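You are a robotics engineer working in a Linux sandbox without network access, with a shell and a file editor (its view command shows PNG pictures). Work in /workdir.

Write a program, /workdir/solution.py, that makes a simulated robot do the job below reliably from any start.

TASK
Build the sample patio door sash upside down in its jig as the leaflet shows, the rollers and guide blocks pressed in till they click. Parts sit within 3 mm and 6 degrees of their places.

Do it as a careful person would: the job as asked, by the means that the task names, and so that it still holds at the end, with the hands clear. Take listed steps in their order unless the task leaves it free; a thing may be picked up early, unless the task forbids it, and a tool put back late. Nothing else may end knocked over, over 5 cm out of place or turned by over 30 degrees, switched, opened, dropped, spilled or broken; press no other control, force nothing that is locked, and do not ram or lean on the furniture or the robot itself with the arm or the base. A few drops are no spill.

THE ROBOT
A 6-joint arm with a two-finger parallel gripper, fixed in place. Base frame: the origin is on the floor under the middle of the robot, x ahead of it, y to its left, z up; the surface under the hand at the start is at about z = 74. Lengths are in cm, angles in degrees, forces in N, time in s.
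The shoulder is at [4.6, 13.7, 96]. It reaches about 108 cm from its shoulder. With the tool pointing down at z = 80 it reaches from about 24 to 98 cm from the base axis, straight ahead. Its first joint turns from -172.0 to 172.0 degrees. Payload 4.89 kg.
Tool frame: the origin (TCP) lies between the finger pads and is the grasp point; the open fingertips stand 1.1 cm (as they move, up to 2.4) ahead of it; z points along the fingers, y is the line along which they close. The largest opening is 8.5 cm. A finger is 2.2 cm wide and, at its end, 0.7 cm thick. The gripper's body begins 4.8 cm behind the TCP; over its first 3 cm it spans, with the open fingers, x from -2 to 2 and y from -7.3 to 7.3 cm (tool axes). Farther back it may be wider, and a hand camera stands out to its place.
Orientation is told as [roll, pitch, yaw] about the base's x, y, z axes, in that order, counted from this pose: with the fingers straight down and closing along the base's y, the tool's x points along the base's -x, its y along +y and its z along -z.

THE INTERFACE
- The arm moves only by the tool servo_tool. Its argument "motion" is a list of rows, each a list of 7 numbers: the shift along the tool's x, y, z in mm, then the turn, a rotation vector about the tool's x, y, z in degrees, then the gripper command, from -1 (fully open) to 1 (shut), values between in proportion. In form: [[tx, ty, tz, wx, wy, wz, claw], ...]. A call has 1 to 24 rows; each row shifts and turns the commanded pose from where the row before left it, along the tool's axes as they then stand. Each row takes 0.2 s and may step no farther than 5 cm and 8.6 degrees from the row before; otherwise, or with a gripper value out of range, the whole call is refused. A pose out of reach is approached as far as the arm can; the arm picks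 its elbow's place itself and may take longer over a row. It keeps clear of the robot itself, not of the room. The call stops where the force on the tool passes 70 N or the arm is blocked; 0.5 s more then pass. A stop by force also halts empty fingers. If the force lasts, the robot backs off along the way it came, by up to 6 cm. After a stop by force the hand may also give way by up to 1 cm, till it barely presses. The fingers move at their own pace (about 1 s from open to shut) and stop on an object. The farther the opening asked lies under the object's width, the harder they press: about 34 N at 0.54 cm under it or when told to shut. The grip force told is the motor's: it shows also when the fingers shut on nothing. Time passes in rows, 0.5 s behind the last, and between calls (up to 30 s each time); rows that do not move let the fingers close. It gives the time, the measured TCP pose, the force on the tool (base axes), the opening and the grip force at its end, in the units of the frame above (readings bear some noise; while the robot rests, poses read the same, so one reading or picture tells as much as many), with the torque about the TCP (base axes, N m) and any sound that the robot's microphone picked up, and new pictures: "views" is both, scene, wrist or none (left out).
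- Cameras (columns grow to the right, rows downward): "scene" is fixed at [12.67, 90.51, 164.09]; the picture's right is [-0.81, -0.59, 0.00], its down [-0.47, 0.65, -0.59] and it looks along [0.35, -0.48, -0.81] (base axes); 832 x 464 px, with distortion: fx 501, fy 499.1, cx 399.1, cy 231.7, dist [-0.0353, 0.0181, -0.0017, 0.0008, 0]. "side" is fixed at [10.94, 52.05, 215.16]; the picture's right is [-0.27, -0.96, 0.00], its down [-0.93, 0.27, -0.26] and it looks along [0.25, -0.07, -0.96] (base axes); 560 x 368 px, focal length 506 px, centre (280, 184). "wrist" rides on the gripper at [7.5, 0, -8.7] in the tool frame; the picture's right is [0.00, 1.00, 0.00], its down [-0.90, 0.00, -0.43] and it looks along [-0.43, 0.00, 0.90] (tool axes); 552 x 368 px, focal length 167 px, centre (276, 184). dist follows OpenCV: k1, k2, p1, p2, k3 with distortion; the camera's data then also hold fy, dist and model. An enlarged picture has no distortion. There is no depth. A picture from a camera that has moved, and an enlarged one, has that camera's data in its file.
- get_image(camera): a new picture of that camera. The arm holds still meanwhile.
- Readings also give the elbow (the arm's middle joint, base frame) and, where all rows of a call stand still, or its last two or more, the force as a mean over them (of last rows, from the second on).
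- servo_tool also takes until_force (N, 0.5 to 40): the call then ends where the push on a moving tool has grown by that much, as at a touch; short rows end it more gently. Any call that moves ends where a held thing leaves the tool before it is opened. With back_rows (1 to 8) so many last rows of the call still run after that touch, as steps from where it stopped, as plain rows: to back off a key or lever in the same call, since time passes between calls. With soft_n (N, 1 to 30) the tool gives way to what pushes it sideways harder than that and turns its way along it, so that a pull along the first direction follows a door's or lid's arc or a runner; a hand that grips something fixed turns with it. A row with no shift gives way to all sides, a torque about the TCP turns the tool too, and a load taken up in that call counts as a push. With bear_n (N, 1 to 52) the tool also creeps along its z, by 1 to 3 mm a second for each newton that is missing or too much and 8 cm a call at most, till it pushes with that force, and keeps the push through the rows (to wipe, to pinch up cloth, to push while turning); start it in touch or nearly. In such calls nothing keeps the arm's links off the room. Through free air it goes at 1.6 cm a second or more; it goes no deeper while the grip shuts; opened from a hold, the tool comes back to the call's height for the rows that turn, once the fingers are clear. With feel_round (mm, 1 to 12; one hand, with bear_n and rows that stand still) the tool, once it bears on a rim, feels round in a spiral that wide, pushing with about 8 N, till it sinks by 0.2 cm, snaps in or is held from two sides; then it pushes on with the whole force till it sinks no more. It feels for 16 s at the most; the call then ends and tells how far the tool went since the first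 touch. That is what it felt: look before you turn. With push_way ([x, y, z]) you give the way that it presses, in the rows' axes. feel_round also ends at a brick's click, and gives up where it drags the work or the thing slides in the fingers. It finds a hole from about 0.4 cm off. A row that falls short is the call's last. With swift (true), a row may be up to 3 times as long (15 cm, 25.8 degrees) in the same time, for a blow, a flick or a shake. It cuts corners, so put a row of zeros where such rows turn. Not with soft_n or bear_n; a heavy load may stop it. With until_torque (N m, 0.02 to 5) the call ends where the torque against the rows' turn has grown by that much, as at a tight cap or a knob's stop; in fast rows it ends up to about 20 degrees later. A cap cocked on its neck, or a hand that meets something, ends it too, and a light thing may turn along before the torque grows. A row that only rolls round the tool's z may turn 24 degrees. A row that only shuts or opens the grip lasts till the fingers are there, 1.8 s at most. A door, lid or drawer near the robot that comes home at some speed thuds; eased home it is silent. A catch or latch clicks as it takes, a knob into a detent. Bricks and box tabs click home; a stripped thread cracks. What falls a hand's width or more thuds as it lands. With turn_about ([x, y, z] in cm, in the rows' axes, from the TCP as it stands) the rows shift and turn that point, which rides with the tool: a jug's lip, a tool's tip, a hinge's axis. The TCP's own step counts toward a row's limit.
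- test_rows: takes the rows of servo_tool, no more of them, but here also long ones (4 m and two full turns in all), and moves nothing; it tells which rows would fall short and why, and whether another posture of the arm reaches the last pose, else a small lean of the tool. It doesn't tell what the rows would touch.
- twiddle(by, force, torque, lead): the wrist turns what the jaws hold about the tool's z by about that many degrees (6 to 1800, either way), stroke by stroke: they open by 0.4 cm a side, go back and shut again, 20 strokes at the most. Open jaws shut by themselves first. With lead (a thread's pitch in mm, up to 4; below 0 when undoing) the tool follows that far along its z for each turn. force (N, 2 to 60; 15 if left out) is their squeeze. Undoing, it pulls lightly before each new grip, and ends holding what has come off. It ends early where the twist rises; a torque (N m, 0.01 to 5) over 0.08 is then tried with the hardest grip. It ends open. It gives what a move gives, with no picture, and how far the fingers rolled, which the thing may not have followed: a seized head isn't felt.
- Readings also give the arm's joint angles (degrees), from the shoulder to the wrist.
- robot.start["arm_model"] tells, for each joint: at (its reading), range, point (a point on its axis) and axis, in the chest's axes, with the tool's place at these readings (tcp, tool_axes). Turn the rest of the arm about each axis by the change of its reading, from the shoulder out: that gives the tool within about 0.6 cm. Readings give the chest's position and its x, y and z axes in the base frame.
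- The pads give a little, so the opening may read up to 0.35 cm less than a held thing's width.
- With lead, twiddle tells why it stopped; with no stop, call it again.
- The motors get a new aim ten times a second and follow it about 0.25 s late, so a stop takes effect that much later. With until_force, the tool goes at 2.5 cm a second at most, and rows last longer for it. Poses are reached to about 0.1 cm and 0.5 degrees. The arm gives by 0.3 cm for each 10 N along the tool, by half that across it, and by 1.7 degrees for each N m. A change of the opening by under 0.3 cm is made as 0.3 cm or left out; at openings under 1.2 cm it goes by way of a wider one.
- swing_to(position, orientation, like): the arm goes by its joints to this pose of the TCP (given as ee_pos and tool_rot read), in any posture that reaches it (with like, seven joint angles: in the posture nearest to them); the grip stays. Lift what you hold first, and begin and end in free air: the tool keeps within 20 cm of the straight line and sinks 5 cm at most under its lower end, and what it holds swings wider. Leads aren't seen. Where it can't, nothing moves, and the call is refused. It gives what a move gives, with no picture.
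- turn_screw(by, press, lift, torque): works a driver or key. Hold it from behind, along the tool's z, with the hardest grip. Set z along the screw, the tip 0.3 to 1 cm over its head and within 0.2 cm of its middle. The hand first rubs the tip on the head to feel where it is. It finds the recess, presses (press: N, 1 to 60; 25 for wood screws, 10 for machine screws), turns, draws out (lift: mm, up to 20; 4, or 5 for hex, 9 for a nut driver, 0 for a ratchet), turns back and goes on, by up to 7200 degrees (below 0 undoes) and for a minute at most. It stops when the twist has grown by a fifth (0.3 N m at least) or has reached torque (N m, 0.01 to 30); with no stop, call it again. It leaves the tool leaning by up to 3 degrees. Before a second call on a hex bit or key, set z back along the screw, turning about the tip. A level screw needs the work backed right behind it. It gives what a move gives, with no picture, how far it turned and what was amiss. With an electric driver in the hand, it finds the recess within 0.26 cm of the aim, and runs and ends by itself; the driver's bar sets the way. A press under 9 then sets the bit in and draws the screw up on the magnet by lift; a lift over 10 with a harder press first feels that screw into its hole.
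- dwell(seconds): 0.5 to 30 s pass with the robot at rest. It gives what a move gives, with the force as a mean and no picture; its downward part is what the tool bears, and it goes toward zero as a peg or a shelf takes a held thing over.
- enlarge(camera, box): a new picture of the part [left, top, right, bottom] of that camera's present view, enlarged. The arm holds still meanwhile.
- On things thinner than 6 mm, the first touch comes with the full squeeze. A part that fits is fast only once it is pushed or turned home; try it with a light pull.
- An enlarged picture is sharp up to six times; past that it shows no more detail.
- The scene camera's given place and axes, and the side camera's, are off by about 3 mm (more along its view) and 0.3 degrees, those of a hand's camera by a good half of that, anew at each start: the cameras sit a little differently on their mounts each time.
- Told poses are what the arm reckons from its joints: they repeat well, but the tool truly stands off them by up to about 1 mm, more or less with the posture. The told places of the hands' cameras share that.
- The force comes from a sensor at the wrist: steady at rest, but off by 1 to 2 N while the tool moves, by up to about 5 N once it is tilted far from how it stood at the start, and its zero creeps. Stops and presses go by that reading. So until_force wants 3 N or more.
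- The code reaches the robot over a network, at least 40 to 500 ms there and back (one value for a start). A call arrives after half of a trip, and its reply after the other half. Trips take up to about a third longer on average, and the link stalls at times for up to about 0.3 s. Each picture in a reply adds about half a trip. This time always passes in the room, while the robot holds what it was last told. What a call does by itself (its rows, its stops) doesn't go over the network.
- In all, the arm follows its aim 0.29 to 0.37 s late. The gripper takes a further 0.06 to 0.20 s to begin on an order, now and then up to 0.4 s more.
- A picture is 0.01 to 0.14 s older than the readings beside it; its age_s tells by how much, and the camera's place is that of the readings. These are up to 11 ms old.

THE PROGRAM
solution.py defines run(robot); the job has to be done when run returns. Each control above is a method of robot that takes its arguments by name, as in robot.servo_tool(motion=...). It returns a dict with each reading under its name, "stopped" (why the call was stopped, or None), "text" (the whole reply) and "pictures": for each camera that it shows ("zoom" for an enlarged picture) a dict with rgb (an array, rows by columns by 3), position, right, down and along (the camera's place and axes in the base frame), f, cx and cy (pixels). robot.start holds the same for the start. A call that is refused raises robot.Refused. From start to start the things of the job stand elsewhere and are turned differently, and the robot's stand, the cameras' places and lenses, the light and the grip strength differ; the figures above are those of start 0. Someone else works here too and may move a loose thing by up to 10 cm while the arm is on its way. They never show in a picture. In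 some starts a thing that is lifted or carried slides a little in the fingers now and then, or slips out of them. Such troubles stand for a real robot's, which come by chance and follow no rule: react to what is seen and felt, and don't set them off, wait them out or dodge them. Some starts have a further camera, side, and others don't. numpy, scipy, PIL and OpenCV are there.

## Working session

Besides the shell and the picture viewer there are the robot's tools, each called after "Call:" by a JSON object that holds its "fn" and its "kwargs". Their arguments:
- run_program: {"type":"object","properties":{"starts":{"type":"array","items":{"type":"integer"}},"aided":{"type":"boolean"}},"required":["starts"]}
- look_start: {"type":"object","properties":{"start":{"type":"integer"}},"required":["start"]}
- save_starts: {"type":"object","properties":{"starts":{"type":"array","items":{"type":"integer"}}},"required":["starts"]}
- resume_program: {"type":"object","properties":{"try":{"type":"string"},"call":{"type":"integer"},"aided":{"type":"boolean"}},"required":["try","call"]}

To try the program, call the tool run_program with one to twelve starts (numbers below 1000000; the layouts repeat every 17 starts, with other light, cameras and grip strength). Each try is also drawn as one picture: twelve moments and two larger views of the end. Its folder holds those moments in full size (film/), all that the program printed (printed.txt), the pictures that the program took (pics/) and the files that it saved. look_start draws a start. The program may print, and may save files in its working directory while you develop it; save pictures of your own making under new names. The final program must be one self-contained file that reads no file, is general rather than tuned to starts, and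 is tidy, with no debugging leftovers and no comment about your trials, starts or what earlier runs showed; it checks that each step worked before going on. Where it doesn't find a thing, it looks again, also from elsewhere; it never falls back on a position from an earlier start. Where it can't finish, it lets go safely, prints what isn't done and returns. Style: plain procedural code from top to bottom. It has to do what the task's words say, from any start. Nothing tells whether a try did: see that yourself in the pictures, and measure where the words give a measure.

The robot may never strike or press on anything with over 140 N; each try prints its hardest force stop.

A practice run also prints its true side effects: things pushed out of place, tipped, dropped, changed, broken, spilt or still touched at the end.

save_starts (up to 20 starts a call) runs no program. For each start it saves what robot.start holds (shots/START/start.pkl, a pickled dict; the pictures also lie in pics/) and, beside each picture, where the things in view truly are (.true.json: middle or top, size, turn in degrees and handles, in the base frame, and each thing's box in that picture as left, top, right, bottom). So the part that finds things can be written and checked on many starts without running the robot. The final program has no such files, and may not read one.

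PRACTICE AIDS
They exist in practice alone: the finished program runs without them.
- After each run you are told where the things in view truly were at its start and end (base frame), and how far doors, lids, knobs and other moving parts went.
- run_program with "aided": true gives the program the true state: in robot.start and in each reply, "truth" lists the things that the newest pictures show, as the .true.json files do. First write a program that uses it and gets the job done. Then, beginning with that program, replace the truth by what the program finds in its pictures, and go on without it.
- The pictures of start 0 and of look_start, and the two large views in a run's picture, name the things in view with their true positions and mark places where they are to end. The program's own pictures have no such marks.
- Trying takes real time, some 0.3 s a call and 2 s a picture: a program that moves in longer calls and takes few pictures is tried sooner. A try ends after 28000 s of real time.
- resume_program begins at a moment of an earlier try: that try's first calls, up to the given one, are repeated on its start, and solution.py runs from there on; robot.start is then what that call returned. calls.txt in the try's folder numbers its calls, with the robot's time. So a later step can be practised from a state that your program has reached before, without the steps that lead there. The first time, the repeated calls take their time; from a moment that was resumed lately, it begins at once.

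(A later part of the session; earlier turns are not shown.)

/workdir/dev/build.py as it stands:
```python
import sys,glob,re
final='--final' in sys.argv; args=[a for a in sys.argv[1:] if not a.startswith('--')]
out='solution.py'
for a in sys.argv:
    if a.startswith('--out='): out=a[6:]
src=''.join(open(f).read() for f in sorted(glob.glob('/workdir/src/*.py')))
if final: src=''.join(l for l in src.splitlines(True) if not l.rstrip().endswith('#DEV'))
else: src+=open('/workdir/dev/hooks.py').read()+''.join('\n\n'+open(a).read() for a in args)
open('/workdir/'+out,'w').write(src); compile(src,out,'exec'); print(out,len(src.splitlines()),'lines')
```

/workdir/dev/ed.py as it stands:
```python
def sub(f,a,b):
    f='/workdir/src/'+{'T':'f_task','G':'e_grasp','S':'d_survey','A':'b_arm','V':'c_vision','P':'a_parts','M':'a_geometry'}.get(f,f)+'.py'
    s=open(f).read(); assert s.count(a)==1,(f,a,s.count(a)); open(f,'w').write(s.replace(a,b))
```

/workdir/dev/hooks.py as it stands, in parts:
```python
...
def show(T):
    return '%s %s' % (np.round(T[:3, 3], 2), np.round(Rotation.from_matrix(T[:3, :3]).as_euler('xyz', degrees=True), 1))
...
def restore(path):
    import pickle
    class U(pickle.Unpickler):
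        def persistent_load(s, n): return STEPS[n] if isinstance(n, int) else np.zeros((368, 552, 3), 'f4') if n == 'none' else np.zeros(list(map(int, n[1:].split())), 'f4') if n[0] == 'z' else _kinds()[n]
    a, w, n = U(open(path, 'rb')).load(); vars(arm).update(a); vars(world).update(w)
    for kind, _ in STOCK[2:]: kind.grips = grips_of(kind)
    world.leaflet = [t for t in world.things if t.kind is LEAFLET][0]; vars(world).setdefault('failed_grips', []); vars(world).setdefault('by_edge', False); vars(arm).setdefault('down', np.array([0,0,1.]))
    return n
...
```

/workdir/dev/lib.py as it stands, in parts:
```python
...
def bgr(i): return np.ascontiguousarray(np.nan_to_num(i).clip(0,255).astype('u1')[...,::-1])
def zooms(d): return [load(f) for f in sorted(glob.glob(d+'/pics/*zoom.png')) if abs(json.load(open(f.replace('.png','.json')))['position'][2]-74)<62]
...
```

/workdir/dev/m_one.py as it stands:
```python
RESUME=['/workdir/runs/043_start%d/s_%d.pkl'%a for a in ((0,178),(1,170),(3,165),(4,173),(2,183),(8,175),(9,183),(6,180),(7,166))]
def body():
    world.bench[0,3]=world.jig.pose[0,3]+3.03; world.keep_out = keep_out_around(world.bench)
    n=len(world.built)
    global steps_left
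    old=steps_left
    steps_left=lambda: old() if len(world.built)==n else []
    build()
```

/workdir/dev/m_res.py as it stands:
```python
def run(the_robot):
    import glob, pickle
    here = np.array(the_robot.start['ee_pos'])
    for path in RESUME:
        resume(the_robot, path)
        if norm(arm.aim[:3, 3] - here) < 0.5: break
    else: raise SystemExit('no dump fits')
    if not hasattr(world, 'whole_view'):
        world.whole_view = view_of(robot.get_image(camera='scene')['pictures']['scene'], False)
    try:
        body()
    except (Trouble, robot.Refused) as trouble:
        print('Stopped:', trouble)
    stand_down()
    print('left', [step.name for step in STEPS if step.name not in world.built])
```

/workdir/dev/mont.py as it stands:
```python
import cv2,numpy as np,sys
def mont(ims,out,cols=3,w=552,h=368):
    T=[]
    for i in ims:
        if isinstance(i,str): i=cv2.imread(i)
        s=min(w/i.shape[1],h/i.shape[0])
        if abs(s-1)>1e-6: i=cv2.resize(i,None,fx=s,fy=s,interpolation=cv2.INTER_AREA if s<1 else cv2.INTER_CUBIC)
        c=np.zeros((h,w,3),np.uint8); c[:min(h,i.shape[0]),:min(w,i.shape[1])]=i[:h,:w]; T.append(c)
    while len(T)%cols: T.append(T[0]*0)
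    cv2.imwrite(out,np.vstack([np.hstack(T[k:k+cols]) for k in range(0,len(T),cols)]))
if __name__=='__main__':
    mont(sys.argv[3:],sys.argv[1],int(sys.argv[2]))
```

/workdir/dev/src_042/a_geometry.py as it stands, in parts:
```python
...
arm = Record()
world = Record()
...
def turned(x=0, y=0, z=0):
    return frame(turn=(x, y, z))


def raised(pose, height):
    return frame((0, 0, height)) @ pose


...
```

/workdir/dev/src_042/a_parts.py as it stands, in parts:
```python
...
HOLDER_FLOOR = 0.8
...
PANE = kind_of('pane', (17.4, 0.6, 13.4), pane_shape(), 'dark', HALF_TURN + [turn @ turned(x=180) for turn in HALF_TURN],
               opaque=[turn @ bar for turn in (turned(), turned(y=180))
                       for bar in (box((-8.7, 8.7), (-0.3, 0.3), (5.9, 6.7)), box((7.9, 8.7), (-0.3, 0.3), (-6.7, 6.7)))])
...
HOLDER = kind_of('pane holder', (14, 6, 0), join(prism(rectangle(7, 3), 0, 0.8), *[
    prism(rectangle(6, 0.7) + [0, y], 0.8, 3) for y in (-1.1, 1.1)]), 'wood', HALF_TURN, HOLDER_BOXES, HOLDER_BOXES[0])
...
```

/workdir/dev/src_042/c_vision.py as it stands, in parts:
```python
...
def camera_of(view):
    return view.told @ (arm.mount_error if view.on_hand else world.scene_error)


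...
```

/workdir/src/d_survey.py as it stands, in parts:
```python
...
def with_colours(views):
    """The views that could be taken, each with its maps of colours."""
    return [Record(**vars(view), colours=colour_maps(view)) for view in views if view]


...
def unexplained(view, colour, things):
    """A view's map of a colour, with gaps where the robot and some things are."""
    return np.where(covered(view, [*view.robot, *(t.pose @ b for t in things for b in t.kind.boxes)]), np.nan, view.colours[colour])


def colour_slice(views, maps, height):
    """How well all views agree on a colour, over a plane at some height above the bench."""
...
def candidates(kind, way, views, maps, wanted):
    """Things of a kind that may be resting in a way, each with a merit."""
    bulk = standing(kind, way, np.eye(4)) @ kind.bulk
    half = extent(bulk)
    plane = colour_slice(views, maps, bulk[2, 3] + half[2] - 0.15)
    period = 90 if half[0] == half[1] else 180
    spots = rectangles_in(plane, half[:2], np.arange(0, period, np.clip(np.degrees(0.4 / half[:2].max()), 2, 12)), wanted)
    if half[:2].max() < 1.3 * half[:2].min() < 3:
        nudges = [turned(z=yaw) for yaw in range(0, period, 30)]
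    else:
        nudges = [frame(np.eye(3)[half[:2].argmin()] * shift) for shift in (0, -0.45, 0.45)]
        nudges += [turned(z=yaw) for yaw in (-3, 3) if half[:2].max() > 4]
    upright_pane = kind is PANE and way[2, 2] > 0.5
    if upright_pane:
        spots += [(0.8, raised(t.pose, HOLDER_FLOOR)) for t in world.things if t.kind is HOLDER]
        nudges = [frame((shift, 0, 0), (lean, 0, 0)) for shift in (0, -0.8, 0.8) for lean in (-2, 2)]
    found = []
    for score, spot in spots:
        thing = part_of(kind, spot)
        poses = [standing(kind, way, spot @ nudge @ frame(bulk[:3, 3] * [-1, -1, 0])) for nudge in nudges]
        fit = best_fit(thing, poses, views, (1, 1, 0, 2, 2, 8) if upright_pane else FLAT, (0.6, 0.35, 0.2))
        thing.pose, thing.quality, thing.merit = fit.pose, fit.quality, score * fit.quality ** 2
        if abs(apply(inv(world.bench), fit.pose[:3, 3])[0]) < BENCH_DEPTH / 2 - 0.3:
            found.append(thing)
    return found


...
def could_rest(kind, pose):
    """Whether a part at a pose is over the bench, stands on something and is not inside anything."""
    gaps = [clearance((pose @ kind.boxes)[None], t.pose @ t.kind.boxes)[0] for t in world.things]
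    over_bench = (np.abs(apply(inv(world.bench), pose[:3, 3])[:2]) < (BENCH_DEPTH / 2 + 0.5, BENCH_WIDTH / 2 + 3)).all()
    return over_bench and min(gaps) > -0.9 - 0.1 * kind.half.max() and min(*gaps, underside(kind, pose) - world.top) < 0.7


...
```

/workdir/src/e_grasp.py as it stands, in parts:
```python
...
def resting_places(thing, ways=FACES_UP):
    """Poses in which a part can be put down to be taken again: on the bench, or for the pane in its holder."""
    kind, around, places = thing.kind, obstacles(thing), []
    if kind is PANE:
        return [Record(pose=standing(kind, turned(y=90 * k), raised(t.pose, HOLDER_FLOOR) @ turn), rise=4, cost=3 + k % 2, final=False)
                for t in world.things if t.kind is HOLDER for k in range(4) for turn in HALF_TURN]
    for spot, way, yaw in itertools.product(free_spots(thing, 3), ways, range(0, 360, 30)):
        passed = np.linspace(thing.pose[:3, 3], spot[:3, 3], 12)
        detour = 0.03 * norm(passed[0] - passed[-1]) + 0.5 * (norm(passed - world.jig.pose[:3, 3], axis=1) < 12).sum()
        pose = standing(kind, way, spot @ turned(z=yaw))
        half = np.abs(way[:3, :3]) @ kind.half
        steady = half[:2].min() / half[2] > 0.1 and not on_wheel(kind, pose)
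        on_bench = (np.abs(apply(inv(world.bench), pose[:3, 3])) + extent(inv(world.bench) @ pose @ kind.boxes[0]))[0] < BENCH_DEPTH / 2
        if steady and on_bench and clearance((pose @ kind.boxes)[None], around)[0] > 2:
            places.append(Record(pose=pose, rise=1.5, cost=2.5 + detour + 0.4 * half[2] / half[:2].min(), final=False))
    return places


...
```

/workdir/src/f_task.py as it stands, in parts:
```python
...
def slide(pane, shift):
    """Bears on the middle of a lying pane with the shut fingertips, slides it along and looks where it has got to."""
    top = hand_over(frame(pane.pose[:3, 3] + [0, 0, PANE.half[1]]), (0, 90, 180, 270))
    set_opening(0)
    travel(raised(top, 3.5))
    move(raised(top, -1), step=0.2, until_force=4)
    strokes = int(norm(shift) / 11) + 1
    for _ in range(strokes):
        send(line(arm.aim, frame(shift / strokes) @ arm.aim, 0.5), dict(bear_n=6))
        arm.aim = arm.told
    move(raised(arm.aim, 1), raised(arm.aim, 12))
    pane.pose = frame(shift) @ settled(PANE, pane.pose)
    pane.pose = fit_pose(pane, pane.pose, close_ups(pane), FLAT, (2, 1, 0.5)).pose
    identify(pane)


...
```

Call:
{"fn": "resume_program", "kwargs": {"try": "043_start9", "call": 183, "aided": true}}

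```text
start 9: the program ran to its end; ended at 592 s after 96 calls; force stops 0; side effects: none; picture: runs/048_start9/film.png
truly, at the start (base frame, cm): head rail middle [48.4, 43.7, 75.6], turned 90.0 degrees; corner peg middle [58.8, 60.5, 76.5], turned -52.0 degrees; corner peg middle [55.2, 70.6, 76.5], turned 152.0 degrees; corner peg middle [49.4, 74.2, 76.5], turned 155.0 degrees; corner peg middle [54.2, 63.8, 76.5], turned 54.0 degrees; sash stile middle [69.4, 22.1, 80.0], turned -55.0 degrees; sash stile middle [66.3, 10.9, 80.0], turned -177.0 degrees; acrylic pane middle [66.0, 64.1, 81.5], turned -97.0 degrees; roller rail middle [53.6, 40.2, 76.2], turned -88.0 degrees; dust seal middle [76.6, 8.0, 75.2], turned -166.0 degrees; sash roller middle [56.0, 18.3, 74.7], turned -135.0 degrees; guide block middle [74.1, 14.4, 75.1], turned 106.0 degrees; sash roller middle [78.1, 26.3, 74.7], turned -130.0 degrees; guide block middle [53.7, 11.2, 75.1], turned 37.0 degrees; oil bottle middle [72.0, -9.3, 78.9], turned -90.0 degrees; track brush middle [68.7, -15.3, 78.3], turned -90.0 degrees
truly, at the end (base frame, cm): head rail middle [63.5, 37.6, 76.4], turned 90.0 degrees; corner peg middle [51.8, 53.4, 74.8], turned -116.0 degrees; corner peg middle [55.2, 70.6, 76.5], turned 152.0 degrees; corner peg middle [63.5, 27.7, 77.9], turned 90.0 degrees; corner peg middle [63.6, 47.5, 77.9], turned 0.0 degrees; sash stile middle [63.6, 47.4, 84.0], turned -90.0 degrees; sash stile middle [63.5, 27.7, 84.0], turned 90.0 degrees; acrylic pane middle [63.5, 37.6, 83.9], turned -90.0 degrees; roller rail middle [65.5, 6.0, 76.2], turned -60.0 degrees; dust seal middle [76.6, 8.0, 75.2], turned -166.0 degrees; sash roller middle [56.0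, 18.3, 74.7], turned -135.0 degrees; guide block middle [74.1, 14.4, 75.1], turned 106.0 degrees; sash roller middle [78.1, 26.3, 74.7], turned -130.0 degrees; guide block middle [53.7, 11.2, 75.1], turned 37.0 degrees; leaflet middle [81.7, 55.8, 88.7], turned -92.0 degrees; pane holder middle [66.3, 64.1, 75.5], turned -97.0 degrees
At the pane: the pane is not where it was.
left ['first upper peg', 'second upper peg', 'roller rail', 'first roller', 'second roller', 'first guide block', 'second guide block', 'dust seal']
```

```bash
cd /workdir && grep -nE 'STEP|SLIDE|TROUBLE|passed|70 N|hold|look' runs/046_start2/o.txt | sed -e 's/  */ /g' | cut -c1-200; n=$(grep -nE 'stopped' runs/046_start2/o.txt | grep -v 'changed by as much' | head -1 | cut -d: -f1); sed -n "$((n-8)),$((n+6))p" runs/046_start2/o.txt | sed -e 's/  */ /g' | cut -c1-230; echo; grep -E 'STEP|SLIDE|TROUBLE|bear_n|look' runs/048_start9/o.txt | sed -e 's/  */ /g' | cut -c1-200
```

```text
1:[10] SLIDE [65.82 62.67 76.45] [ -92.1 14.6 -176.3] [-12.28 2. 0. ] -0.13
7:[10] servo 13 {'bear_n': 6} [0. 0.] t366.6 [56.4, 64.12, 76.94] [0.4, -0.1, -0.1] F[0.5, 0.5, -0.9] w0.0 stopped in row 9: the force on the tool passed its limit at 70 N (the readings are from af st
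8:[10] servo 7 [0.03 0. ] t368.8 [56.37, 64.1, 88.94] [0.4, -0.1, -0.1] F[0.1, 0.4, -0.8] w0.0 stops so far: 1, the hardest at 70 N
9:[10] servo 3 [0.05 0.1 ] t370.2 [56.38, 64.11, 88.99] [0.4, -0.1, 0.0] F[0.4, 0.4, -1.0] w0.0 stops so far: 1, the hardest at 70 N
10:[10] servo 3 [0.07 0.3 ] t371.8 [56.38, 64.11, 88.97] [0.4, -0.1, -0.3] F[-0.1, 0.2, -0.8] w0.0 stops so far: 1, the hardest at 70 N
11:[10] look pane [55.48 63.31 74.24] [ -90. 0. -170.5] [-5.] 0.27 179 shift [0.33 1.73] ERR [-2.72 -0.39 -0.06] yaw -170.5/9.0 tilt 90.0/90
12:[10] TROUBLE the pane is not where it was
14:[10] servo 5 [0.07 0.07] t373.8 [56.39, 64.15, 97.98] [0.5, -0.1, -0.3] F[-0.1, 0.2, -1.2] w0.0 stops so far: 1, the hardest at 70 N
15:[10] servo 6 [0.07 0.16] t375.8 [52.0, 70.76, 111.29] [-10.9, -25.1, 2.4] F[0.3, 0.3, -1.9] w0.0 stops so far: 1, the hardest at 70 N
16:[10] servo 6 [0.09 0.11] t378.9 [66.55, 59.55, 107.76] [4.8, -4.1, -0.1] F[0.1, 0.3, -1.1] w0.0 stops so far: 1, the hardest at 70 N
17:[10] servo 5 [0.09 0.19] t381.1 [71.2, 44.91, 106.75] [2.4, 3.8, 0.0] F[0.2, 0.7, -0.5] w0.0 stops so far: 1, the hardest at 70 N
18:[10] servo 7 [0.05 0.12] t384.4 [52.01, 51.4, 111.28] [-5.3, -25.3, 1.2] F[0.1, 0.1, -1.6] w0.0 stops so far: 1, the hardest at 70 N
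19:[10] servo 8 [0.06 0.15] t387.0 [52.13, 28.14, 111.29] [1.1, -25.5, -0.1] F[0.0, -0.1, -1.6] w0.0 stops so far: 1, the hardest at 70 N
20:[10] servo 8 [0.04 0.31] t390.5 [75.44, 25.43, 105.96] [3.3, 11.0, 0.6] F[0.3, 0.5, 0.0] w0.0 stops so far: 1, the hardest at 70 N
21:[10] servo 7 [0.19 0.09] t392.9 [75.4, 3.36, 106.14] [8.3, 10.7, 0.7] F[0.2, 0.7, -0.4] w0.0 stops so far: 1, the hardest at 70 N
22:[10] servo 8 [0.1 0.17] t395.5 [52.13, 4.85, 111.36] [7.5, -25.4, -1.6] F[0.1, -0.6, -1.8] w0.0 stops so far: 1, the hardest at 70 N
26:[13] SLIDE [58.19 63.77 74.24] [90. 0. 9.6] [-13.35 0. 0. ] 11.29
27:[13] servo 1 [0.13 0.15] t399.5 [52.14, 4.84, 111.39] [7.4, -25.3, -1.6] F[0.3, -0.4, -1.4] w0.0 stops so far: 1, the hardest at 70 N
28:[13] servo 19 [0.09 0.14] t405.0 [56.23, 56.38, 90.44] [-0.1, 0.1, 0.1] F[0.3, -0.1, -0.9] w0.0 stops so far: 1, the hardest at 70 N
29:[13] servo 5 {'until_force': 12} [0.13 0.14] t411.0 [58.1, 63.7, 80.41] [-0.1, 0.1, 0.1] F[-0.2, 0.4, -0.5] w0.0 stops so far: 1, the hardest at 70 N
30:[13] servo 23 {'until_force': 4} [0.07 0.14] t415.9 [58.14, 63.74, 76.92] [-0.1, 0.1, 0.1] F[0.2, 0.7, -0.5] w0.0 stopped in row 21: the force on the tool changed by as much as was asked; the comma
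31:[13] servo 14 {'bear_n': 6} [0.15 0.16] t419.5 [51.64, 63.69, 76.94] [0.1, 0.0, 0.1] F[2.9, 0.9, 4.4] w0.0 stops so far: 1, the hardest at 70 N
32:[13] servo 14 {'bear_n': 6} [0.09 0.1 ] t423.1 [44.88, 63.71, 76.92] [0.0, 0.0, 0.1] F[2.8, 0.6, 5.1] w0.0 stops so far: 1, the hardest at 70 N
33:[13] servo 7 [0.34 0.14] t425.3 [44.79, 63.65, 88.6] [-0.1, 0.1, 0.1] F[0.4, 0.5, -1.7] w0.0 stops so far: 1, the hardest at 70 N
34:[13] servo 3 [0.31 0.14] t426.6 [44.8, 63.67, 88.62] [-0.1, 0.1, 0.1] F[0.4, 0.4, -0.9] w0.0 stops so far: 1, the hardest at 70 N
35:[13] servo 3 [0.09 0.06] t428.2 [44.8, 63.66, 88.59] [-0.1, 0.1, 0.1] F[0.2, 0.4, -0.9] w0.0 stops so far: 1, the hardest at 70 N
36:[13] look pane [44.95 63.71 74.24] [90. 0. 9.1] [42.] 0.56 161 shift [0.01 0.02] ERR [ 0.05 0.11 -0.06] yaw 9.1/9.0 tilt 90.0/90
38:[15] STEP pane pane 25.88 pick [36.71 62.06 74.24] [ 90. 0. 114.1] place [70.9 59.84 91.84] [180. -15. 99.5] 0.60 0.00 False
39:[15] servo 1 [0.08 0.06] t431.3 [44.8, 63.66, 88.59] [-0.1, 0.1, 0.1] F[0.3, 0.4, -1.1] w2.6 stops so far: 1, the hardest at 70 N
40:[15] servo 4 [0.06 0.06] t433.0 [40.65, 56.84, 88.58] [-0.1, 0.1, 0.1] F[-0.1, 0.6, -0.8] w2.6 stops so far: 1, the hardest at 70 N
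41:[15] servo 6 {'until_force': 12} [0.06 0.18] t437.6 [42.4, 64.57, 83.84] [23.1, -27.5, -17.0] F[-0.2, -1.3, -1.7] w2.6 stops so far: 1, the hardest at 70 N
42:[15] servo 4 [0.02 0.27] t439.2 [39.12, 64.82, 84.89] [51.4, -30.7, -39.8] F[0.3, -1.3, -2.1] w2.6 stops so far: 1, the hardest at 70 N
43:[15] servo 13 {'until_force': 12} [0.11 0.29] t453.6 [31.61, 59.69, 74.18] [89.8, -0.1, -65.7] F[1.6, -1.7, -1.7] w2.6 stops so far: 1, the hardest at 70 N
44:[15] servo 3 [0.09 0.3 ] t455.1 [31.59, 59.69, 74.25] [90.1, 0.2, -65.7] F[1.3, -1.5, -1.7] w2.6 stops so far: 1, the hardest at 70 N
45:[15] servo 12 {'until_force': 8} [0.1 0.3] t458.3 [36.67, 61.97, 74.25] [90.1, 0.2, -65.7] F[1.0, -2.0, -2.2] w2.6 stops so far: 1, the hardest at 70 N
46:[15] servo 1 [0.1 0.26] t459.9 [36.67, 61.97, 74.26] [90.1, 0.1, -65.7] F[1.1, -1.7, -1.7] w0.6 stops so far: 1, the hardest at 70 N
47:[15] servo 4 [0.11 0.26] t461.5 [36.68, 61.96, 77.23] [89.9, 0.2, -65.7] F[1.5, -1.8, -3.7] w0.6 stops so far: 1, the hardest at 70 N
48:[16] servo 24 [0.09 0.11] t467.9 [52.26, 64.83, 103.96] [55.6, -3.5, -59.5] F[-0.3, -1.0, -3.4] w0.6 stops so far: 1, the hardest at 70 N
49:[16] servo 3 [0.12 0.26] t469.3 [57.26, 64.01, 100.8] [42.4, 0.0, -60.1] F[0.1, -1.0, -3.3] w0.6 stops so far: 1, the hardest at 70 N
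50:[16] servo 7 {'until_force': 12} [0.07 0.07] t474.4 [64.15, 57.02, 97.43] [10.0, 12.2, -73.6] F[0.3, 0.4, -2.0] w0.6 stops so far: 1, the hardest at 70 N
51:[16] servo 3 [0.05 0.13] t475.8 [65.0, 54.45, 97.85] [-0.1, 14.9, -80.5] F[0.0, 0.0, -2.4] w0.6 stops so far: 1, the hardest at 70 N
52:[16] servo 5 {'until_force': 12} [0.05 0.13] t480.1 [70.85, 59.83, 95.84] [-0.1, 14.9, -80.5] F[0.0, -0.5, -2.0] w0.6 stops so far: 1, the hardest at 70 N
53:[16] servo 3 [0.04 0.27] t481.5 [70.86, 59.82, 95.84] [-0.1, 14.9, -80.3] F[0.2, -0.3, -2.2] w0.6 stops so far: 1, the hardest at 70 N
56:[17] hold pane [-0.26 -0. -0.19] [-0.05 -0.34 -0.05] 0.70 240 ERR [ 0.1 -0.25 0.05] yaw -80.4/-93.0 tilt 89.6/90 prior ERR [ 0.04 0.08 -0.07] ya
57:[17] servo 3 [0.03 0.52] t484.6 [70.83, 60.13, 94.8] [0.0, 15.7, -80.9] F[0.2, -0.2, -2.0] w0.6 stops so far: 1, the hardest at 70 N
58:[17] servo 18 {'until_force': 4} [0.08 0.46] t488.9 [70.8, 60.1, 91.86] [0.1, 15.5, -80.9] F[0.7, 0.6, -0.3] w0.6 stopped in row 18: the force on the tool changed by as much as was asked; the comma
59:[17] servo 1 [0.07 0.46] t490.4 [70.8, 60.11, 91.86] [0.1, 15.5, -80.9] F[0.5, 0.0, -0.8] w1.8 stops so far: 1, the hardest at 70 N
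60:[17] servo 7 [0.04 0.46] t492.6 [71.03, 58.86, 97.15] [0.1, 15.5, -80.9] F[0.1, -0.2, -0.9] w1.8 stops so far: 1, the hardest at 70 N
61:[17] servo 3 [0.08 0.19] t494.0 [71.06, 58.82, 97.1] [-0.2, 15.4, -80.6] F[0.1, -0.3, -1.2] w1.8 stops so far: 1, the hardest at 70 N
62:[17] look pane [70.87 60.25 83.44] [80.9 90. 0. ] [19.] 0.93 31 shift [0.1 0.36] ERR [ 0.07 -0.25 -0.06] yaw -80.9/8.0 tilt 90.0/90
64:[17] STEP pane pane 9.70 pick [71.92 53.69 84.95] [180. -45. 99.1] place [63.56 34.15 90.48] [180. 45. 90.3] 0.60 0.00 True
65:[17] servo 1 [0.08 0.11] t495.7 [71.06, 58.82, 97.09] [-0.2, 15.4, -80.6] F[0.3, -0.2, -0.8] w2.6 stops so far: 1, the hardest at 70 N
66:[17] servo 10 [0.11 0.21] t498.5 [72.88, 47.32, 91.34] [0.1, 44.8, -80.8] F[0.5, -1.2, -0.6] w2.6 stops so far: 1, the hardest at 70 N
67:[17] servo 3 [0.13 0.36] t499.9 [72.86, 47.33, 91.37] [0.3, 44.8, -80.9] F[0.8, -1.4, -1.1] w2.6 stops so far: 1, the hardest at 70 N
68:[17] look pane [70.85 60.47 83.44] [80.9 90. 0. ] [62.] 0.85 112 shift [0.22 0. ] ERR [ 0.05 -0.03 -0.06] yaw -80.9/8.0 tilt 90.0/90
69:[17] servo 3 [0.09 0.37] t501.4 [72.86, 47.57, 91.31] [-0.5, 45.0, -81.1] F[0.7, -1.5, -1.2] w2.6 stops so far: 1, the hardest at 70 N
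70:[17] servo 19 {'until_force': 8} [0.09 0.21] t506.0 [71.84, 53.85, 84.93] [0.0, 45.1, -80.7] F[0.6, -1.5, -0.8] w2.6 stops so far: 1, the hardest at 70 N
71:[17] servo 1 [0.1 0.14] t507.4 [71.84, 53.85, 84.92] [0.0, 45.1, -80.8] F[0.6, -1.3, -0.9] w0.6 stops so far: 1, the hardest at 70 N
72:[17] servo 4 [0.12 0.17] t509.0 [71.79, 53.88, 87.92] [0.0, 45.0, -80.7] F[0.7, -1.1, -2.5] w0.6 stops so far: 1, the hardest at 70 N
73:[17] servo 8 [0.1 0.17] t511.5 [57.56, 46.05, 96.93] [0.0, 45.0, -80.7] F[1.0, -0.9, -2.0] w0.6 stops so far: 1, the hardest at 70 N
74:[17] servo 8 {'until_force': 12} [0.19 0.47] t514.3 [59.01, 47.1, 95.19] [-14.8, 6.4, -91.9] F[0.7, 0.4, -2.0] w0.6 stops so far: 1, the hardest at 70 N
75:[17] servo 18 [0.18 0.37] t518.8 [63.61, 33.98, 105.27] [-0.2, -44.8, -89.3] F[1.3, 2.4, -1.7] w0.6 stops so far: 1, the hardest at 70 N
76:[17] servo 3 [0.14 0.28] t520.2 [63.61, 34.03, 105.29] [-0.3, -45.1, -89.4] F[1.7, 2.5, -1.5] w0.6 stops so far: 1, the hardest at 70 N
80:[20] hold pane [ 0.04 0.04 -0.01] [-0.22 0.04 -0.34] 0.68 259 ERR [0.08 0.08 0.02] yaw -89.1/-89.0 tilt 0.2/180 prior ERR [0.04 0.03 0.05] yaw -
83:[20] servo 1 [0.09 0.26] t524.5 [63.44, 34.07, 104.81] [0.3, -44.8, -90.3] F[1.2, 2.6, -1.4] w0.6 stops so far: 1, the hardest at 70 N
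84:[20] servo 3 [0.09 0.38] t525.9 [63.45, 34.08, 104.07] [0.0, -44.7, -90.4] F[1.4, 2.1, -1.5] w0.6 stops so far: 1, the hardest at 70 N
85:[20] servo 12 {'until_force': 5} [0.08 0.34] t529.0 [63.47, 34.05, 102.73] [0.1, -44.7, -90.4] F[1.3, 2.6, -1.1] w0.6 stops so far: 1, the hardest at 70 N
87:[20] servo 5 {'until_force': 5} [0.1 0.34] t530.8 [63.42, 34.1, 101.52] [0.1, -44.7, -90.4] F[1.3, 2.4, -1.3] w0.6 stops so far: 1, the hardest at 70 N
92:[25] hold pane [0.05 0. 0.17] [-0.05 0.37 0.26] 0.68 192 ERR [ 0.19 -0.01 -0.12] yaw -89.9/-90.0 tilt 0.5/180 prior ERR [0.17 0.04 0.04] yaw -
93:[25] servo 23 {'until_force': 10} [0.27 0.27] t540.5 [63.46, 34.1, 90.57] [0.1, -44.9, -90.5] F[1.4, -0.3, 5.4] w0.6 stops so far: 1, the hardest at 70 N
95:[25] servo 1 [0.28 0.27] t542.8 [63.47, 34.09, 90.58] [0.1, -44.9, -90.5] F[1.1, 2.3, 0.0] w1.8 stops so far: 1, the hardest at 70 N
96:[25] servo 8 [0.1 0.18] t545.1 [63.43, 37.82, 94.6] [0.1, -44.9, -90.4] F[1.4, 2.3, -0.7] w1.8 stops so far: 1, the hardest at 70 N
97:[25] servo 3 [0.09 0.05] t546.5 [63.43, 37.81, 94.57] [0.1, -45.0, -90.3] F[1.6, 2.6, -0.3] w1.8 stops so far: 1, the hardest at 70 N
99:[25] servo 1 [0.06 0.07] t548.1 [63.44, 37.81, 94.57] [0.1, -45.0, -90.3] F[1.6, 2.4, 0.0] w0.0 stops so far: 1, the hardest at 70 N
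100:[25] servo 11 [0.1 0.21] t551.1 [63.51, 32.59, 94.9] [0.0, 0.2, -89.6] F[0.4, 0.5, -0.2] w0.0 stops so far: 1, the hardest at 70 N
101:[25] servo 3 [0.09 0.23] t552.5 [63.53, 32.56, 94.97] [0.0, 0.2, -89.8] F[0.2, 0.6, -0.5] w0.0 stops so far: 1, the hardest at 70 N
102:[25] servo 14 {'until_force': 7} [0.08 0.16] t556.1 [63.57, 32.57, 92.94] [0.0, 0.1, -89.8] F[0.2, 0.6, 0.4] w0.0 stopped in row 14: the force on the tool changed by as much as was asked; the comm
104:[25] servo 2 [0.06 0.23] t557.3 [63.56, 32.59, 95.49] [0.0, 0.2, -89.8] F[0.0, 0.6, -1.4] w0.0 stops so far: 1, the hardest at 70 N
106:[25] servo 2 [0.1 0.23] t558.5 [63.56, 32.57, 99.53] [0.0, 0.2, -89.8] F[0.3, 0.6, -1.3] w0.0 stops so far: 1, the hardest at 70 N

[14] STEP pane roller rail 8.94 pick [53.62 40.18 77.37] [180. 0. -88.5] place [65.5 6. 77.37] [180. 0. -60.] 2.60 0.00 False
[15] look roller rail [53.62 40.15 76.18] [ 0. 0. 91.6] [57. 34.] 0.74 129 shift [0.03 0.06] ERR [ 0.02 -0.05 -0.02] yaw 91.6/-88.0 tilt 0.0/0
[15] look roller rail [65.52 5.96 76.18] [ 0. 0. 119.8] [52. 26.] 0.70 129 shift [0.05 0.2 ] ERR [ 0.02 -0.04 -0.02] yaw 119.8/-60.0 tilt 0.0/0
[15] SLIDE [56.09 55.97 77.31] [-93.9 18.3 80. ] [-5.58 2. 0. ] -0.51
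[15] servo 12 {'bear_n': 6} [0.7 0.21] t445.1 [50.62, 57.96, 78.34] [0.0, 0.2, 180.0] F[1.7, -0.9, 6.8] w0.0 
[16] look pane [50.1 59.6 74.28] [-90. 0. 80.] [-16.] 0.22 206 shift [0.04 0.04] ERR [-0.1 -1.2 -1.02] yaw 80.0/-112.0 tilt 90.0/90
[16] TROUBLE the pane is not where it was
[32] STEP pane pane 20.46 pick [40.5 56.89 76.15] [93.7 6.1 97.7] place [63.46 30.17 91.38] [180. -30. 89.5] 0.60 0.00 Truesed: invalid option -- '1'
Usage: sed [OPTION]... {script-only-if-no-other-script} [input-file]...

  -n, --quiet, --silent
                 suppress automatic printing of pattern space
      --debug
                 annotate program execution
  -e script, --expression=script
                 add the script to the commands to be executed
  -f script-file, --file=script-file
                 add the contents of script-file to the commands to be executed
  --follow-symlinks
                 follow symlinks when processing in place
  -i[SUFFIX], --in-place[=SUFFIX]
                 edit files in place (makes backup if SUFFIX supplied)
  -l N, --line-length=N
                 specify the desired line-wrap length for the 'l' command
  --posix
                 disable all GNU extensions.
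  -E, -r, --regexp-extended
                 use extended regular expressions in the script
                 (for portability use POSIX -E).
  -s, --separate
                 consider files as separate rather than as a single,
                 continuous long stream.
      --sandbox
                 operate in sandbox mode (disable e/r/w commands).
  -u, --unbuffered
                 load minimal amounts of data from the input files and flush
                 the output buffers more often
  -z, --null-data
                 separate lines by NUL characters
      --help     display this help and exit
      --version  output version information and exit

If no -e, --expression, -f, or --file option is given, then the first
non-option argument is taken as the sed script to interpret.  All
remaining arguments are names of input files; if no input files are
specified, then the standard input is read.

GNU sed home page: <https://www.gnu.org/software/sed/>.
General help using GNU software: <https://www.gnu.org/gethelp/>.
```

```bash
cd /workdir && cat > /tmp/e1.py <<'EOF'
exec(open('/workdir/dev/ed.py').read())
sub('T', "dict(bear_n=6))", "dict(bear_n=6, until_force=20))")
sub('S', "min(gaps) > -0.9 - 0.1 * kind.half.max()", "min(gaps) > -0.8 - 0.2 * kind.half.max()")
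sub('S', """        spots += [(0.8, raised(t.pose, HOLDER_FLOOR)) for t in world.things if t.kind is HOLDER]
""", """        spots += [(0.8, t.pose) for t in world.things if t.kind is HOLDER]
        spots += [(score, raised(spot, BOARD)) for score, spot in spots]
""")
EOF
python3 /tmp/e1.py; sed -i 's/HOLDER_FLOOR/BOARD/g' src/*.py; cat > dev/t16.py <<'EOF'
exec(open('/workdir/dev/lib.py').read())
d='/workdir/runs/043_start7'; restore(d+'/s_145.pkl')
Z=zooms(d); print(len(Z), [round(camera_of(v)[2,3]) for v in Z[-14:]])
arm.opening=0
vs=with_colours(Z[-10:-2])
world.things=[t for t in world.things if t.kind is not PANE]
maps=[unexplained(v,'dark',world.things) for v in vs]
for t in candidates(PANE,turned(),vs,maps,2): print(show(t.pose),t.quality,t.merit)
P=[colour_slice(vs,maps,h) for h in (13.25,13.8,7,1.2)]
cv2.imwrite('/tmp/a.png',np.vstack([np.hstack([cv2.resize(bgr(v.image),(408,272)) for v in vs[2:6]]),np.hstack([cv2.cvtColor((255*p.clip(0,1)).astype('u1'),cv2.COLOR_GRAY2BGR) for p in P])]))
EOF
python3 dev/t16.py
```

```text
44 [102, 103, 103, 102, 116, 116, 116, 116, 116, 116, 116, 116, 103, 103]
[59.64 42.72 80.66] [ 2.2  0.4 89.4] 0.5114961824125547 0.14550541274603293
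[59.96 35.77 80.66] [ 1.4 -0.6 97.3] 0.2864187198301882 0.020237655888690965
[68.88 60.88 80.66] [-3.6 -1.4 91.1] 0.25021161474373277 0.05008468172213292
[59.33 42.77 81.46] [ 0.5  0.1 90.1] 0.6785141288137282 0.25604255177635865
[59.63 34.78 81.46] [-1.1 -0.9 95.7] 0.30231111527021853 0.022545799444538828
[69.18 59.29 81.46] [ 2.3  1.3 90. ] 0.24446428959852187 0.047810231111127977
```

View /tmp/a.png

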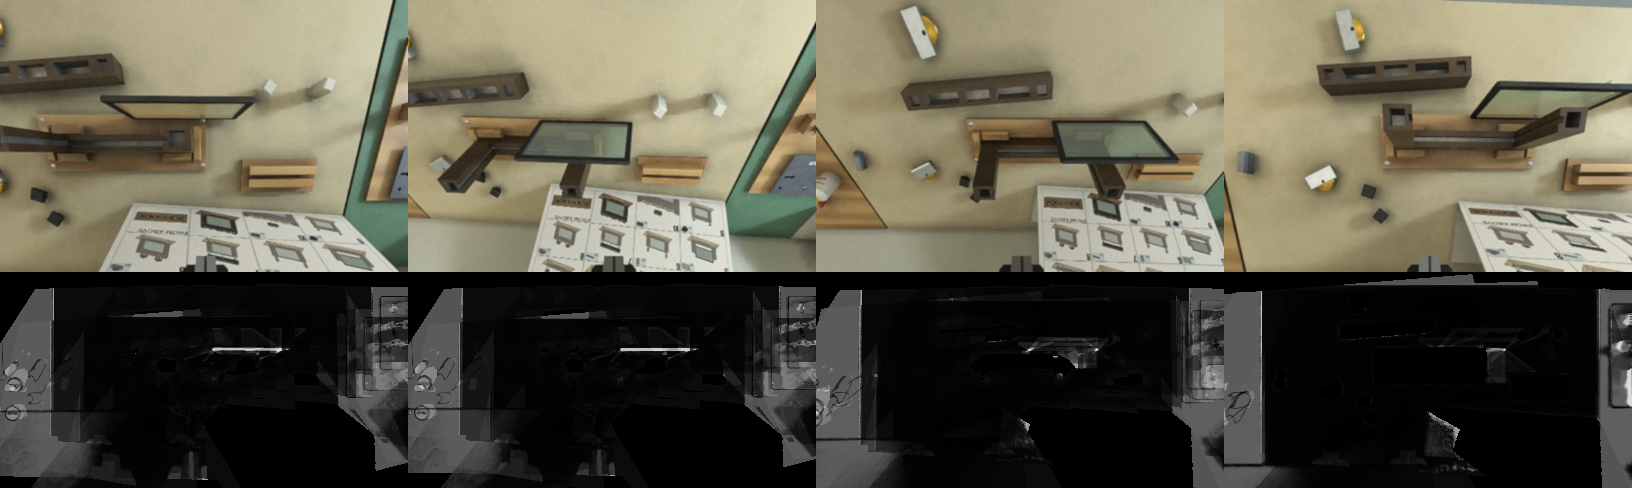

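```bash
cd /workdir && sed -i 's/(6,180),(7,166)/(6,149),(7,145)/' dev/m_one.py && python3 dev/build.py dev/m_res.py dev/m_one.py
```

```text
solution.py 2037 lines
```

Call:
{"fn": "resume_program", "kwargs": {"try": "043_start7", "call": 145, "aided": true}}

```text
start 7: the program ran to its end; ended at 372 s after 40 calls; force stops 0; side effects: none; picture: runs/049_start7/film.png
truly, at the start (base frame, cm): head rail middle [50.1, 59.4, 75.6], turned -87.0 degrees; corner peg middle [55.9, 55.6, 76.5], turned -33.0 degrees; corner peg middle [55.6, 64.6, 76.5], turned 164.0 degrees; corner peg middle [55.6, 38.6, 76.5], turned -144.0 degrees; corner peg middle [54.3, 43.8, 76.5], turned 27.0 degrees; sash stile middle [48.3, 21.2, 80.0], turned 82.0 degrees; sash stile middle [47.8, 4.9, 80.0], turned 86.0 degrees; acrylic pane middle [68.7, 60.0, 81.5], turned -90.0 degrees; roller rail middle [54.2, 21.8, 76.2], turned -86.0 degrees; dust seal middle [67.1, -4.7, 75.2], turned 165.0 degrees; sash roller middle [47.5, 14.9, 74.7], turned -167.0 degrees; guide block middle [76.5, 17.8, 75.1], turned 139.0 degrees; sash roller middle [70.0, 7.9, 74.7], turned 115.0 degrees; guide block middle [72.0, 15.9, 75.1], turned 159.0 degrees; oil bottle middle [72.0, -14.3, 78.9], turned -90.0 degrees; track brush middle [68.7, -20.3, 78.3], turned -90.0 degrees
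truly, at the end (base frame, cm): head rail middle [63.5, 32.6, 76.4], turned -90.0 degrees; corner peg middle [55.9, 55.6, 76.5], turned -33.0 degrees; corner peg middle [55.6, 64.6, 76.5], turned 164.0 degrees; corner peg middle [63.5, 22.7, 77.9], turned 180.0 degrees; corner peg middle [63.6, 42.5, 77.9], turned 0.0 degrees; sash stile middle [63.5, 22.7, 84.0], turned 90.0 degrees; sash stile middle [63.6, 42.5, 84.0], turned -90.0 degrees; acrylic pane middle [63.5, 32.5, 83.9], turned -90.0 degrees; roller rail middle [54.2, 21.8, 76.2], turned -86.0 degrees; dust seal middle [67.1, -4.7, 75.2], turned 165.0 degrees; sash roller middle [47.5, 14.9, 74.7], turned -167.0 degrees; guide block middle [76.5, 17.8, 75.1], turned 139.0 degrees; sash roller middle [70.0, 7.9, 74.7], turned 115.0 degrees; guide block middle [72.0, 15.9, 75.1], turned 159.0 degrees; leaflet middle [81.7, 53.0, 88.7], turned -94.0 degrees; pane holder middle [69.0, 60.0, 75.5], turned -90.0 degrees
left ['first upper peg', 'second upper peg', 'roller rail', 'first roller', 'second roller', 'first guide block', 'second guide block', 'dust seal']
```

Call:
{"fn": "resume_program", "kwargs": {"try": "043_start6", "call": 149, "aided": true}}

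```text
start 6: the program ran to its end; ended at 599 s after 201 calls; force stops 0; side effects: ss pane on the floor; ss pane was dropped, not set down; picture: runs/050_start6/film.png
truly, at the start (base frame, cm): head rail middle [47.5, 74.9, 75.6], turned -84.0 degrees; corner peg middle [47.2, 60.1, 76.5], turned -117.0 degrees; corner peg middle [40.4, 77.6, 76.5], turned -114.0 degrees; corner peg middle [64.5, 59.1, 76.5], turned -169.0 degrees; corner peg middle [41.0, 42.3, 76.5], turned -74.0 degrees; sash stile middle [46.9, 9.2, 80.0], turned -61.0 degrees; sash stile middle [51.9, 31.1, 80.0], turned -68.0 degrees; acrylic pane middle [56.5, 67.0, 81.5], turned -70.0 degrees; roller rail middle [40.7, 58.0, 76.2], turned 83.0 degrees; dust seal middle [63.8, 9.3, 75.2], turned -57.0 degrees; sash roller middle [56.3, 19.6, 74.7], turned 113.0 degrees; guide block middle [65.9, 26.6, 75.1], turned -149.0 degrees; sash roller middle [69.3, 19.8, 74.7], turned -93.0 degrees; guide block middle [72.5, 34.4, 75.1], turned -122.0 degrees
truly, at the end (base frame, cm): head rail middle [58.5, 42.4, 76.4], turned -90.0 degrees; corner peg middle [58.5, 52.4, 77.9], turned 0.0 degrees; corner peg middle [58.5, 32.5, 77.9], turned -90.0 degrees; corner peg middle [64.5, 59.1, 76.5], turned -169.0 degrees; corner peg middle [41.0, 42.3, 76.5], turned -74.0 degrees; sash stile middle [58.5, 52.4, 84.0], turned -90.0 degrees; sash stile middle [58.5, 32.5, 84.0], turned 90.0 degrees; acrylic pane middle [-9.8, 88.7, 0.3], turned 46.0 degrees; roller rail middle [40.7, 58.0, 76.2], turned 83.0 degrees; dust seal middle [63.8, 9.3, 75.2], turned -57.0 degrees; sash roller middle [56.3, 19.6, 74.7], turned 113.0 degrees; guide block middle [65.9, 26.6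, 75.1], turned -149.0 degrees; sash roller middle [69.3, 19.8, 74.7], turned -93.0 degrees; guide block middle [72.5, 34.4, 75.1], turned -122.0 degrees; leaflet middle [76.6, 62.1, 88.7], turned -92.0 degrees; pane holder middle [56.8, 67.1, 75.5], turned -70.0 degrees
At the pane: the arm was stopped on its way.
At the pane: the pane is not where it was.
At the pane: no pane was found.
At the pane: no pane was found.
At the pane: no pane was found.
At the pane: no pane was found.
At the pane: no pane was found.
At the pane: no pane was found.
Stopped: the pane could not be brought to its place
left ['pane', 'first upper peg', 'second upper peg', 'roller rail', 'first roller', 'second roller', 'first guide block', 'second guide block', 'dust seal']
```

Call:
{"fn": "resume_program", "kwargs": {"try": "043_start2", "call": 183, "aided": true}}

```text
start 2: the program ran to its end; ended at 529 s after 77 calls; force stops 0; side effects: none; picture: runs/051_start2/film.png
truly, at the start (base frame, cm): head rail middle [49.1, 61.5, 75.6], turned -95.0 degrees; corner peg middle [55.2, 72.3, 76.5], turned 9.0 degrees; corner peg middle [54.3, 58.7, 76.5], turned 31.0 degrees; corner peg middle [63.0, 56.3, 76.5], turned 113.0 degrees; corner peg middle [72.2, 71.6, 76.5], turned -40.0 degrees; sash stile middle [53.8, 13.1, 80.0], turned -12.0 degrees; sash stile middle [71.7, 31.4, 80.0], turned -172.0 degrees; acrylic pane middle [70.4, 60.0, 81.5], turned -80.0 degrees; roller rail middle [51.9, 32.7, 76.2], turned -81.0 degrees; dust seal middle [59.1, -5.5, 75.2], turned -7.0 degrees; sash roller middle [79.4, 5.3, 74.7], turned 124.0 degrees; guide block middle [59.1, 3.0, 75.1], turned -162.0 degrees; sash roller middle [72.8, 25.7, 74.7], turned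 7.0 degrees; guide block middle [74.1, 16.1, 75.1], turned -135.0 degrees
truly, at the end (base frame, cm): head rail middle [63.5, 32.5, 76.4], turned -90.0 degrees; corner peg middle [64.3, 51.5, 74.8], turned -82.0 degrees; corner peg middle [73.9, 73.6, 74.8], turned -35.0 degrees; sash stile middle [63.5, 42.5, 84.0], turned -90.0 degrees; sash stile middle [63.5, 22.7, 84.0], turned 90.0 degrees; acrylic pane middle [63.5, 32.6, 83.9], turned -90.0 degrees; roller rail middle [51.9, 32.7, 76.2], turned -81.0 degrees; dust seal middle [59.1, -5.5, 75.2], turned -7.0 degrees; sash roller middle [79.4, 5.3, 74.7], turned 124.0 degrees; guide block middle [59.1, 3.0, 75.1], turned -162.0 degrees; sash roller middle [72.8, 25.7, 74.7], turned 7.0 degrees; guide block middle [74.1, 16.1, 75.1], turned -135.0 degrees; leaflet middle [82.9, 52.5, 88.7], turned -90.0 degrees; pane holder middle [70.8, 60.0, 75.5], turned -80.0 degrees
left ['first upper peg', 'second upper peg', 'roller rail', 'first roller', 'second roller', 'first guide block', 'second guide block', 'dust seal']
```

```bash
cd /workdir && sed -n '1,/not where/p' runs/050_start6/o.txt | grep -vE 'alt |locate|cand' | tail -42 | sed -e 's/  */ /g' | cut -c1-190; grep bear_n runs/051_start2/o.txt | cut -c1-220
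```

```text
[26] servo 4 {'until_force': 12} [0.1 0.22] t348.9 [53.63, 34.67, 93.11] [27.5, -40.0, 77.3] F[0.6, -1.4, 0.3] w0.59 
[26] servo 24 [0.07 0.41] t354.4 [52.85, 33.56, 104.04] [31.1, 33.4, -36.0] F[0.2, 0.0, 0.2] w0.59 
[26] servo 13 [0.13 0.28] t357.6 [58.44, 37.89, 105.52] [0.4, 45.1, -89.7] F[0.4, -0.4, 0.7] w0.59 
[26] servo 3 [0.09 0.27] t358.9 [58.51, 37.85, 105.59] [0.2, 44.8, -90.0] F[0.3, 0.0, 0.7] w0.59 
[27] scene calibration [-0. -0.01 0.02 0.17 -0.04 0. ] 0.79 54
[27] base stile [0. 0. 0.] 0.00 0.00 1 ERR [-0.01 -0.04 -0.01] yaw 89.7/90.0 tilt 0.0/0
[27] base stile [-0.02 -0. 0. ] 0.00 0.90 36 ERR [-0.03 0.04 -0.01] yaw -90.2/-90.0 tilt 0.0/0
[27] servo 1 [0.09 0.39] t361.2 [58.49, 37.83, 104.98] [0.0, 45.4, -90.1] F[0.4, -0.8, 0.0] w0.59 
[27] servo 3 [0.06 0.2 ] t362.5 [58.47, 37.82, 104.31] [0.1, 45.2, -90.0] F[0.3, -0.6, 0.1] w0.59 
[27] servo 12 {'until_force': 5} [0.1 0.2] t365.5 [58.43, 37.83, 102.89] [0.1, 45.2, -90.0] F[0.7, -0.2, 1.1] w0.59 
[27] ENTRY pane 0.66
[27] servo 5 {'until_force': 5} [0.14 1.18] t367.1 [58.43, 37.79, 101.88] [0.2, 46.2, -89.9] F[0.5, -0.9, 4.8] w0.59 
[28] scene calibration [-0.02 0.01 -0. -0.19 -0.26 0. ] 0.87 8
[28] servo 23 {'until_force': 10} [0.19 0.78] t373.8 [58.48, 37.62, 90.65] [0.1, 45.8, -90.0] F[0.3, -6.1, 5.4] w0.59 
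[28] MISS -0.10 short 0
[28] servo 1 [0.33 1.18] t375.8 [58.48, 37.49, 90.72] [0.1, 46.2, -90.0] F[0.3, -0.5, 1.6] w1.79 
[28] servo 7 [0.09 0.62] t377.9 [58.48, 34.36, 94.56] [0.3, 45.6, -89.9] F[0.1, 0.0, 1.2] w1.79 
[28] servo 3 [0.1 0.07] t379.1 [58.46, 34.37, 94.56] [0.0, 45.1, -90.0] F[0.3, -0.5, 0.9] w1.79 
[28] placed pane [-0.02 -0. 1.1 ] [-0.2 -0.03 -0.25] 0.62 57 ERR [ 0.06 0.3 -0.91] yaw 89.8/-180.0 tilt 0.2/90
[28] servo 1 [0.06 0.04] t380.4 [58.46, 34.37, 94.56] [0.0, 45.1, -90.0] F[0.4, -0.6, 0.9] w0.59 
[28] servo 3 [0.23 0.97] t381.7 [58.67, 35.63, 96.13] [-2.3, 39.5, -90.9] F[0.9, -1.7, 4.9] w0.59 
[28] servo 3 {'until_force': 12} [0. 0.] t383.4 [58.92, 37.11, 95.99] [-4.2, 28.6, -91.4] F[1.1, -3.6, 1.5] w0.59 stopped in row 3: the force on the tool changed by as much as was asked; the
[28] TROUBLE the arm was stopped on its way
[28] DUMP 202 pane upset
[28] servo 2 [0.06 0.3 ] t384.5 [58.87, 37.11, 100.02] [-4.2, 28.9, -91.4] F[0.7, -0.7, -0.9] w0.59 
[28] servo 16 [0.28 0.4 ] t388.5 [46.93, 14.75, 111.1] [8.0, -25.1, -1.9] F[-0.7, 1.9, -2.1] w0.59 
[28] servo 8 [0.31 0.7 ] t390.9 [70.2, 12.82, 105.81] [9.6, 10.6, 0.9] F[-0.2, -0.6, -1.2] w0.59 
[28] servo 8 [0.04 0.69] t393.2 [70.54, 35.07, 105.92] [4.4, 11.4, 0.4] F[-0.1, -0.2, -1.1] w0.59 
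[29] servo 8 [0.09 0.51] t395.6 [46.99, 38.05, 111.34] [1.6, -25.6, -0.5] F[-0.6, 2.5, -3.2] w0.59 
[29] servo 7 [0.22 0.58] t397.7 [47.06, 61.35, 111.55] [-4.8, -25.3, 0.8] F[-0.1, 2.4, -3.4] w0.59 
[29] servo 7 [0.25 0.62] t400.7 [66.77, 54.25, 106.89] [4.3, 4.6, 0.1] F[-0.2, -0.6, -1.3] w0.59 
[29] servo 5 [0.34 0.73] t403.3 [61.24, 66.65, 108.32] [10.2, -4.8, -0.5] F[0.7, 0.4, -2.5] w0.59 
[29] servo 6 [0.44 0.77] t405.2 [45.22, 75.95, 112.16] [-2.4, -27.9, 0.2] F[-0.2, 2.5, -3.2] w0.59 
[29] refit pane 0.51 ERR [ 8.58 -33.13 -15.61] yaw 90.0/178.0 tilt 0.2/27
[29] survey: missing [] []
[29] DUMP 219 pane
[29] STEP pane pane 0.85 pick [58.56 42.37 91.36] [179.8 -0. 90. ] place [58.48 42.5 90.26] [-180. 0. 90.1] 0.60 0.00 True
[29] servo 1 [0.41 0.84] t407.1 [45.25, 75.94, 112.12] [-2.3, -27.9, 0.2] F[-0.1, 3.0, -1.6] w2.6 heard: thud
[29] servo 14 [0.15 0.66] t411.4 [58.55, 42.49, 96.71] [0.2, 0.7, -90.0] F[0.4, 0.9, -0.8] w2.6 heard: thud, thud
[29] servo 3 [0.16 0.74] t412.7 [58.55, 42.49, 96.72] [0.2, 0.7, -90.3] F[0.1, 0.4, -1.0] w2.6 
[29] look pane [58.4 42.38 84.99] [-0.2 -0. 89. ] [1.] 0.32 41 shift [0.18 0.99] ERR [ 68.2 -46.32 84.69] yaw 89.0/46.0 tilt 0.2/90
[29] TROUBLE the pane is not where it was
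[11]   servo 13 {'bear_n': 6, 'until_force': 20} [1.08 0.39] t364.9 [59.72, 63.69, 78.45] [0.4, 0.1, -0.1] F[0.4, 0.1, -0.8] w0.0  
[11]   servo 13 {'bear_n': 6, 'until_force': 20} [1.53 0.14] t368.2 [53.7, 64.67, 76.92] [0.4, 0.0, -0.2] F[2.9, -0.5, 5.4] w0.0  
[11]   servo 21 {'bear_n': 6, 'until_force': 20} [0.15 0.29] t389.0 [44.99, 64.08, 76.95] [0.1, -0.3, -0.1] F[2.9, 0.5, 7.0] w0.0  
```

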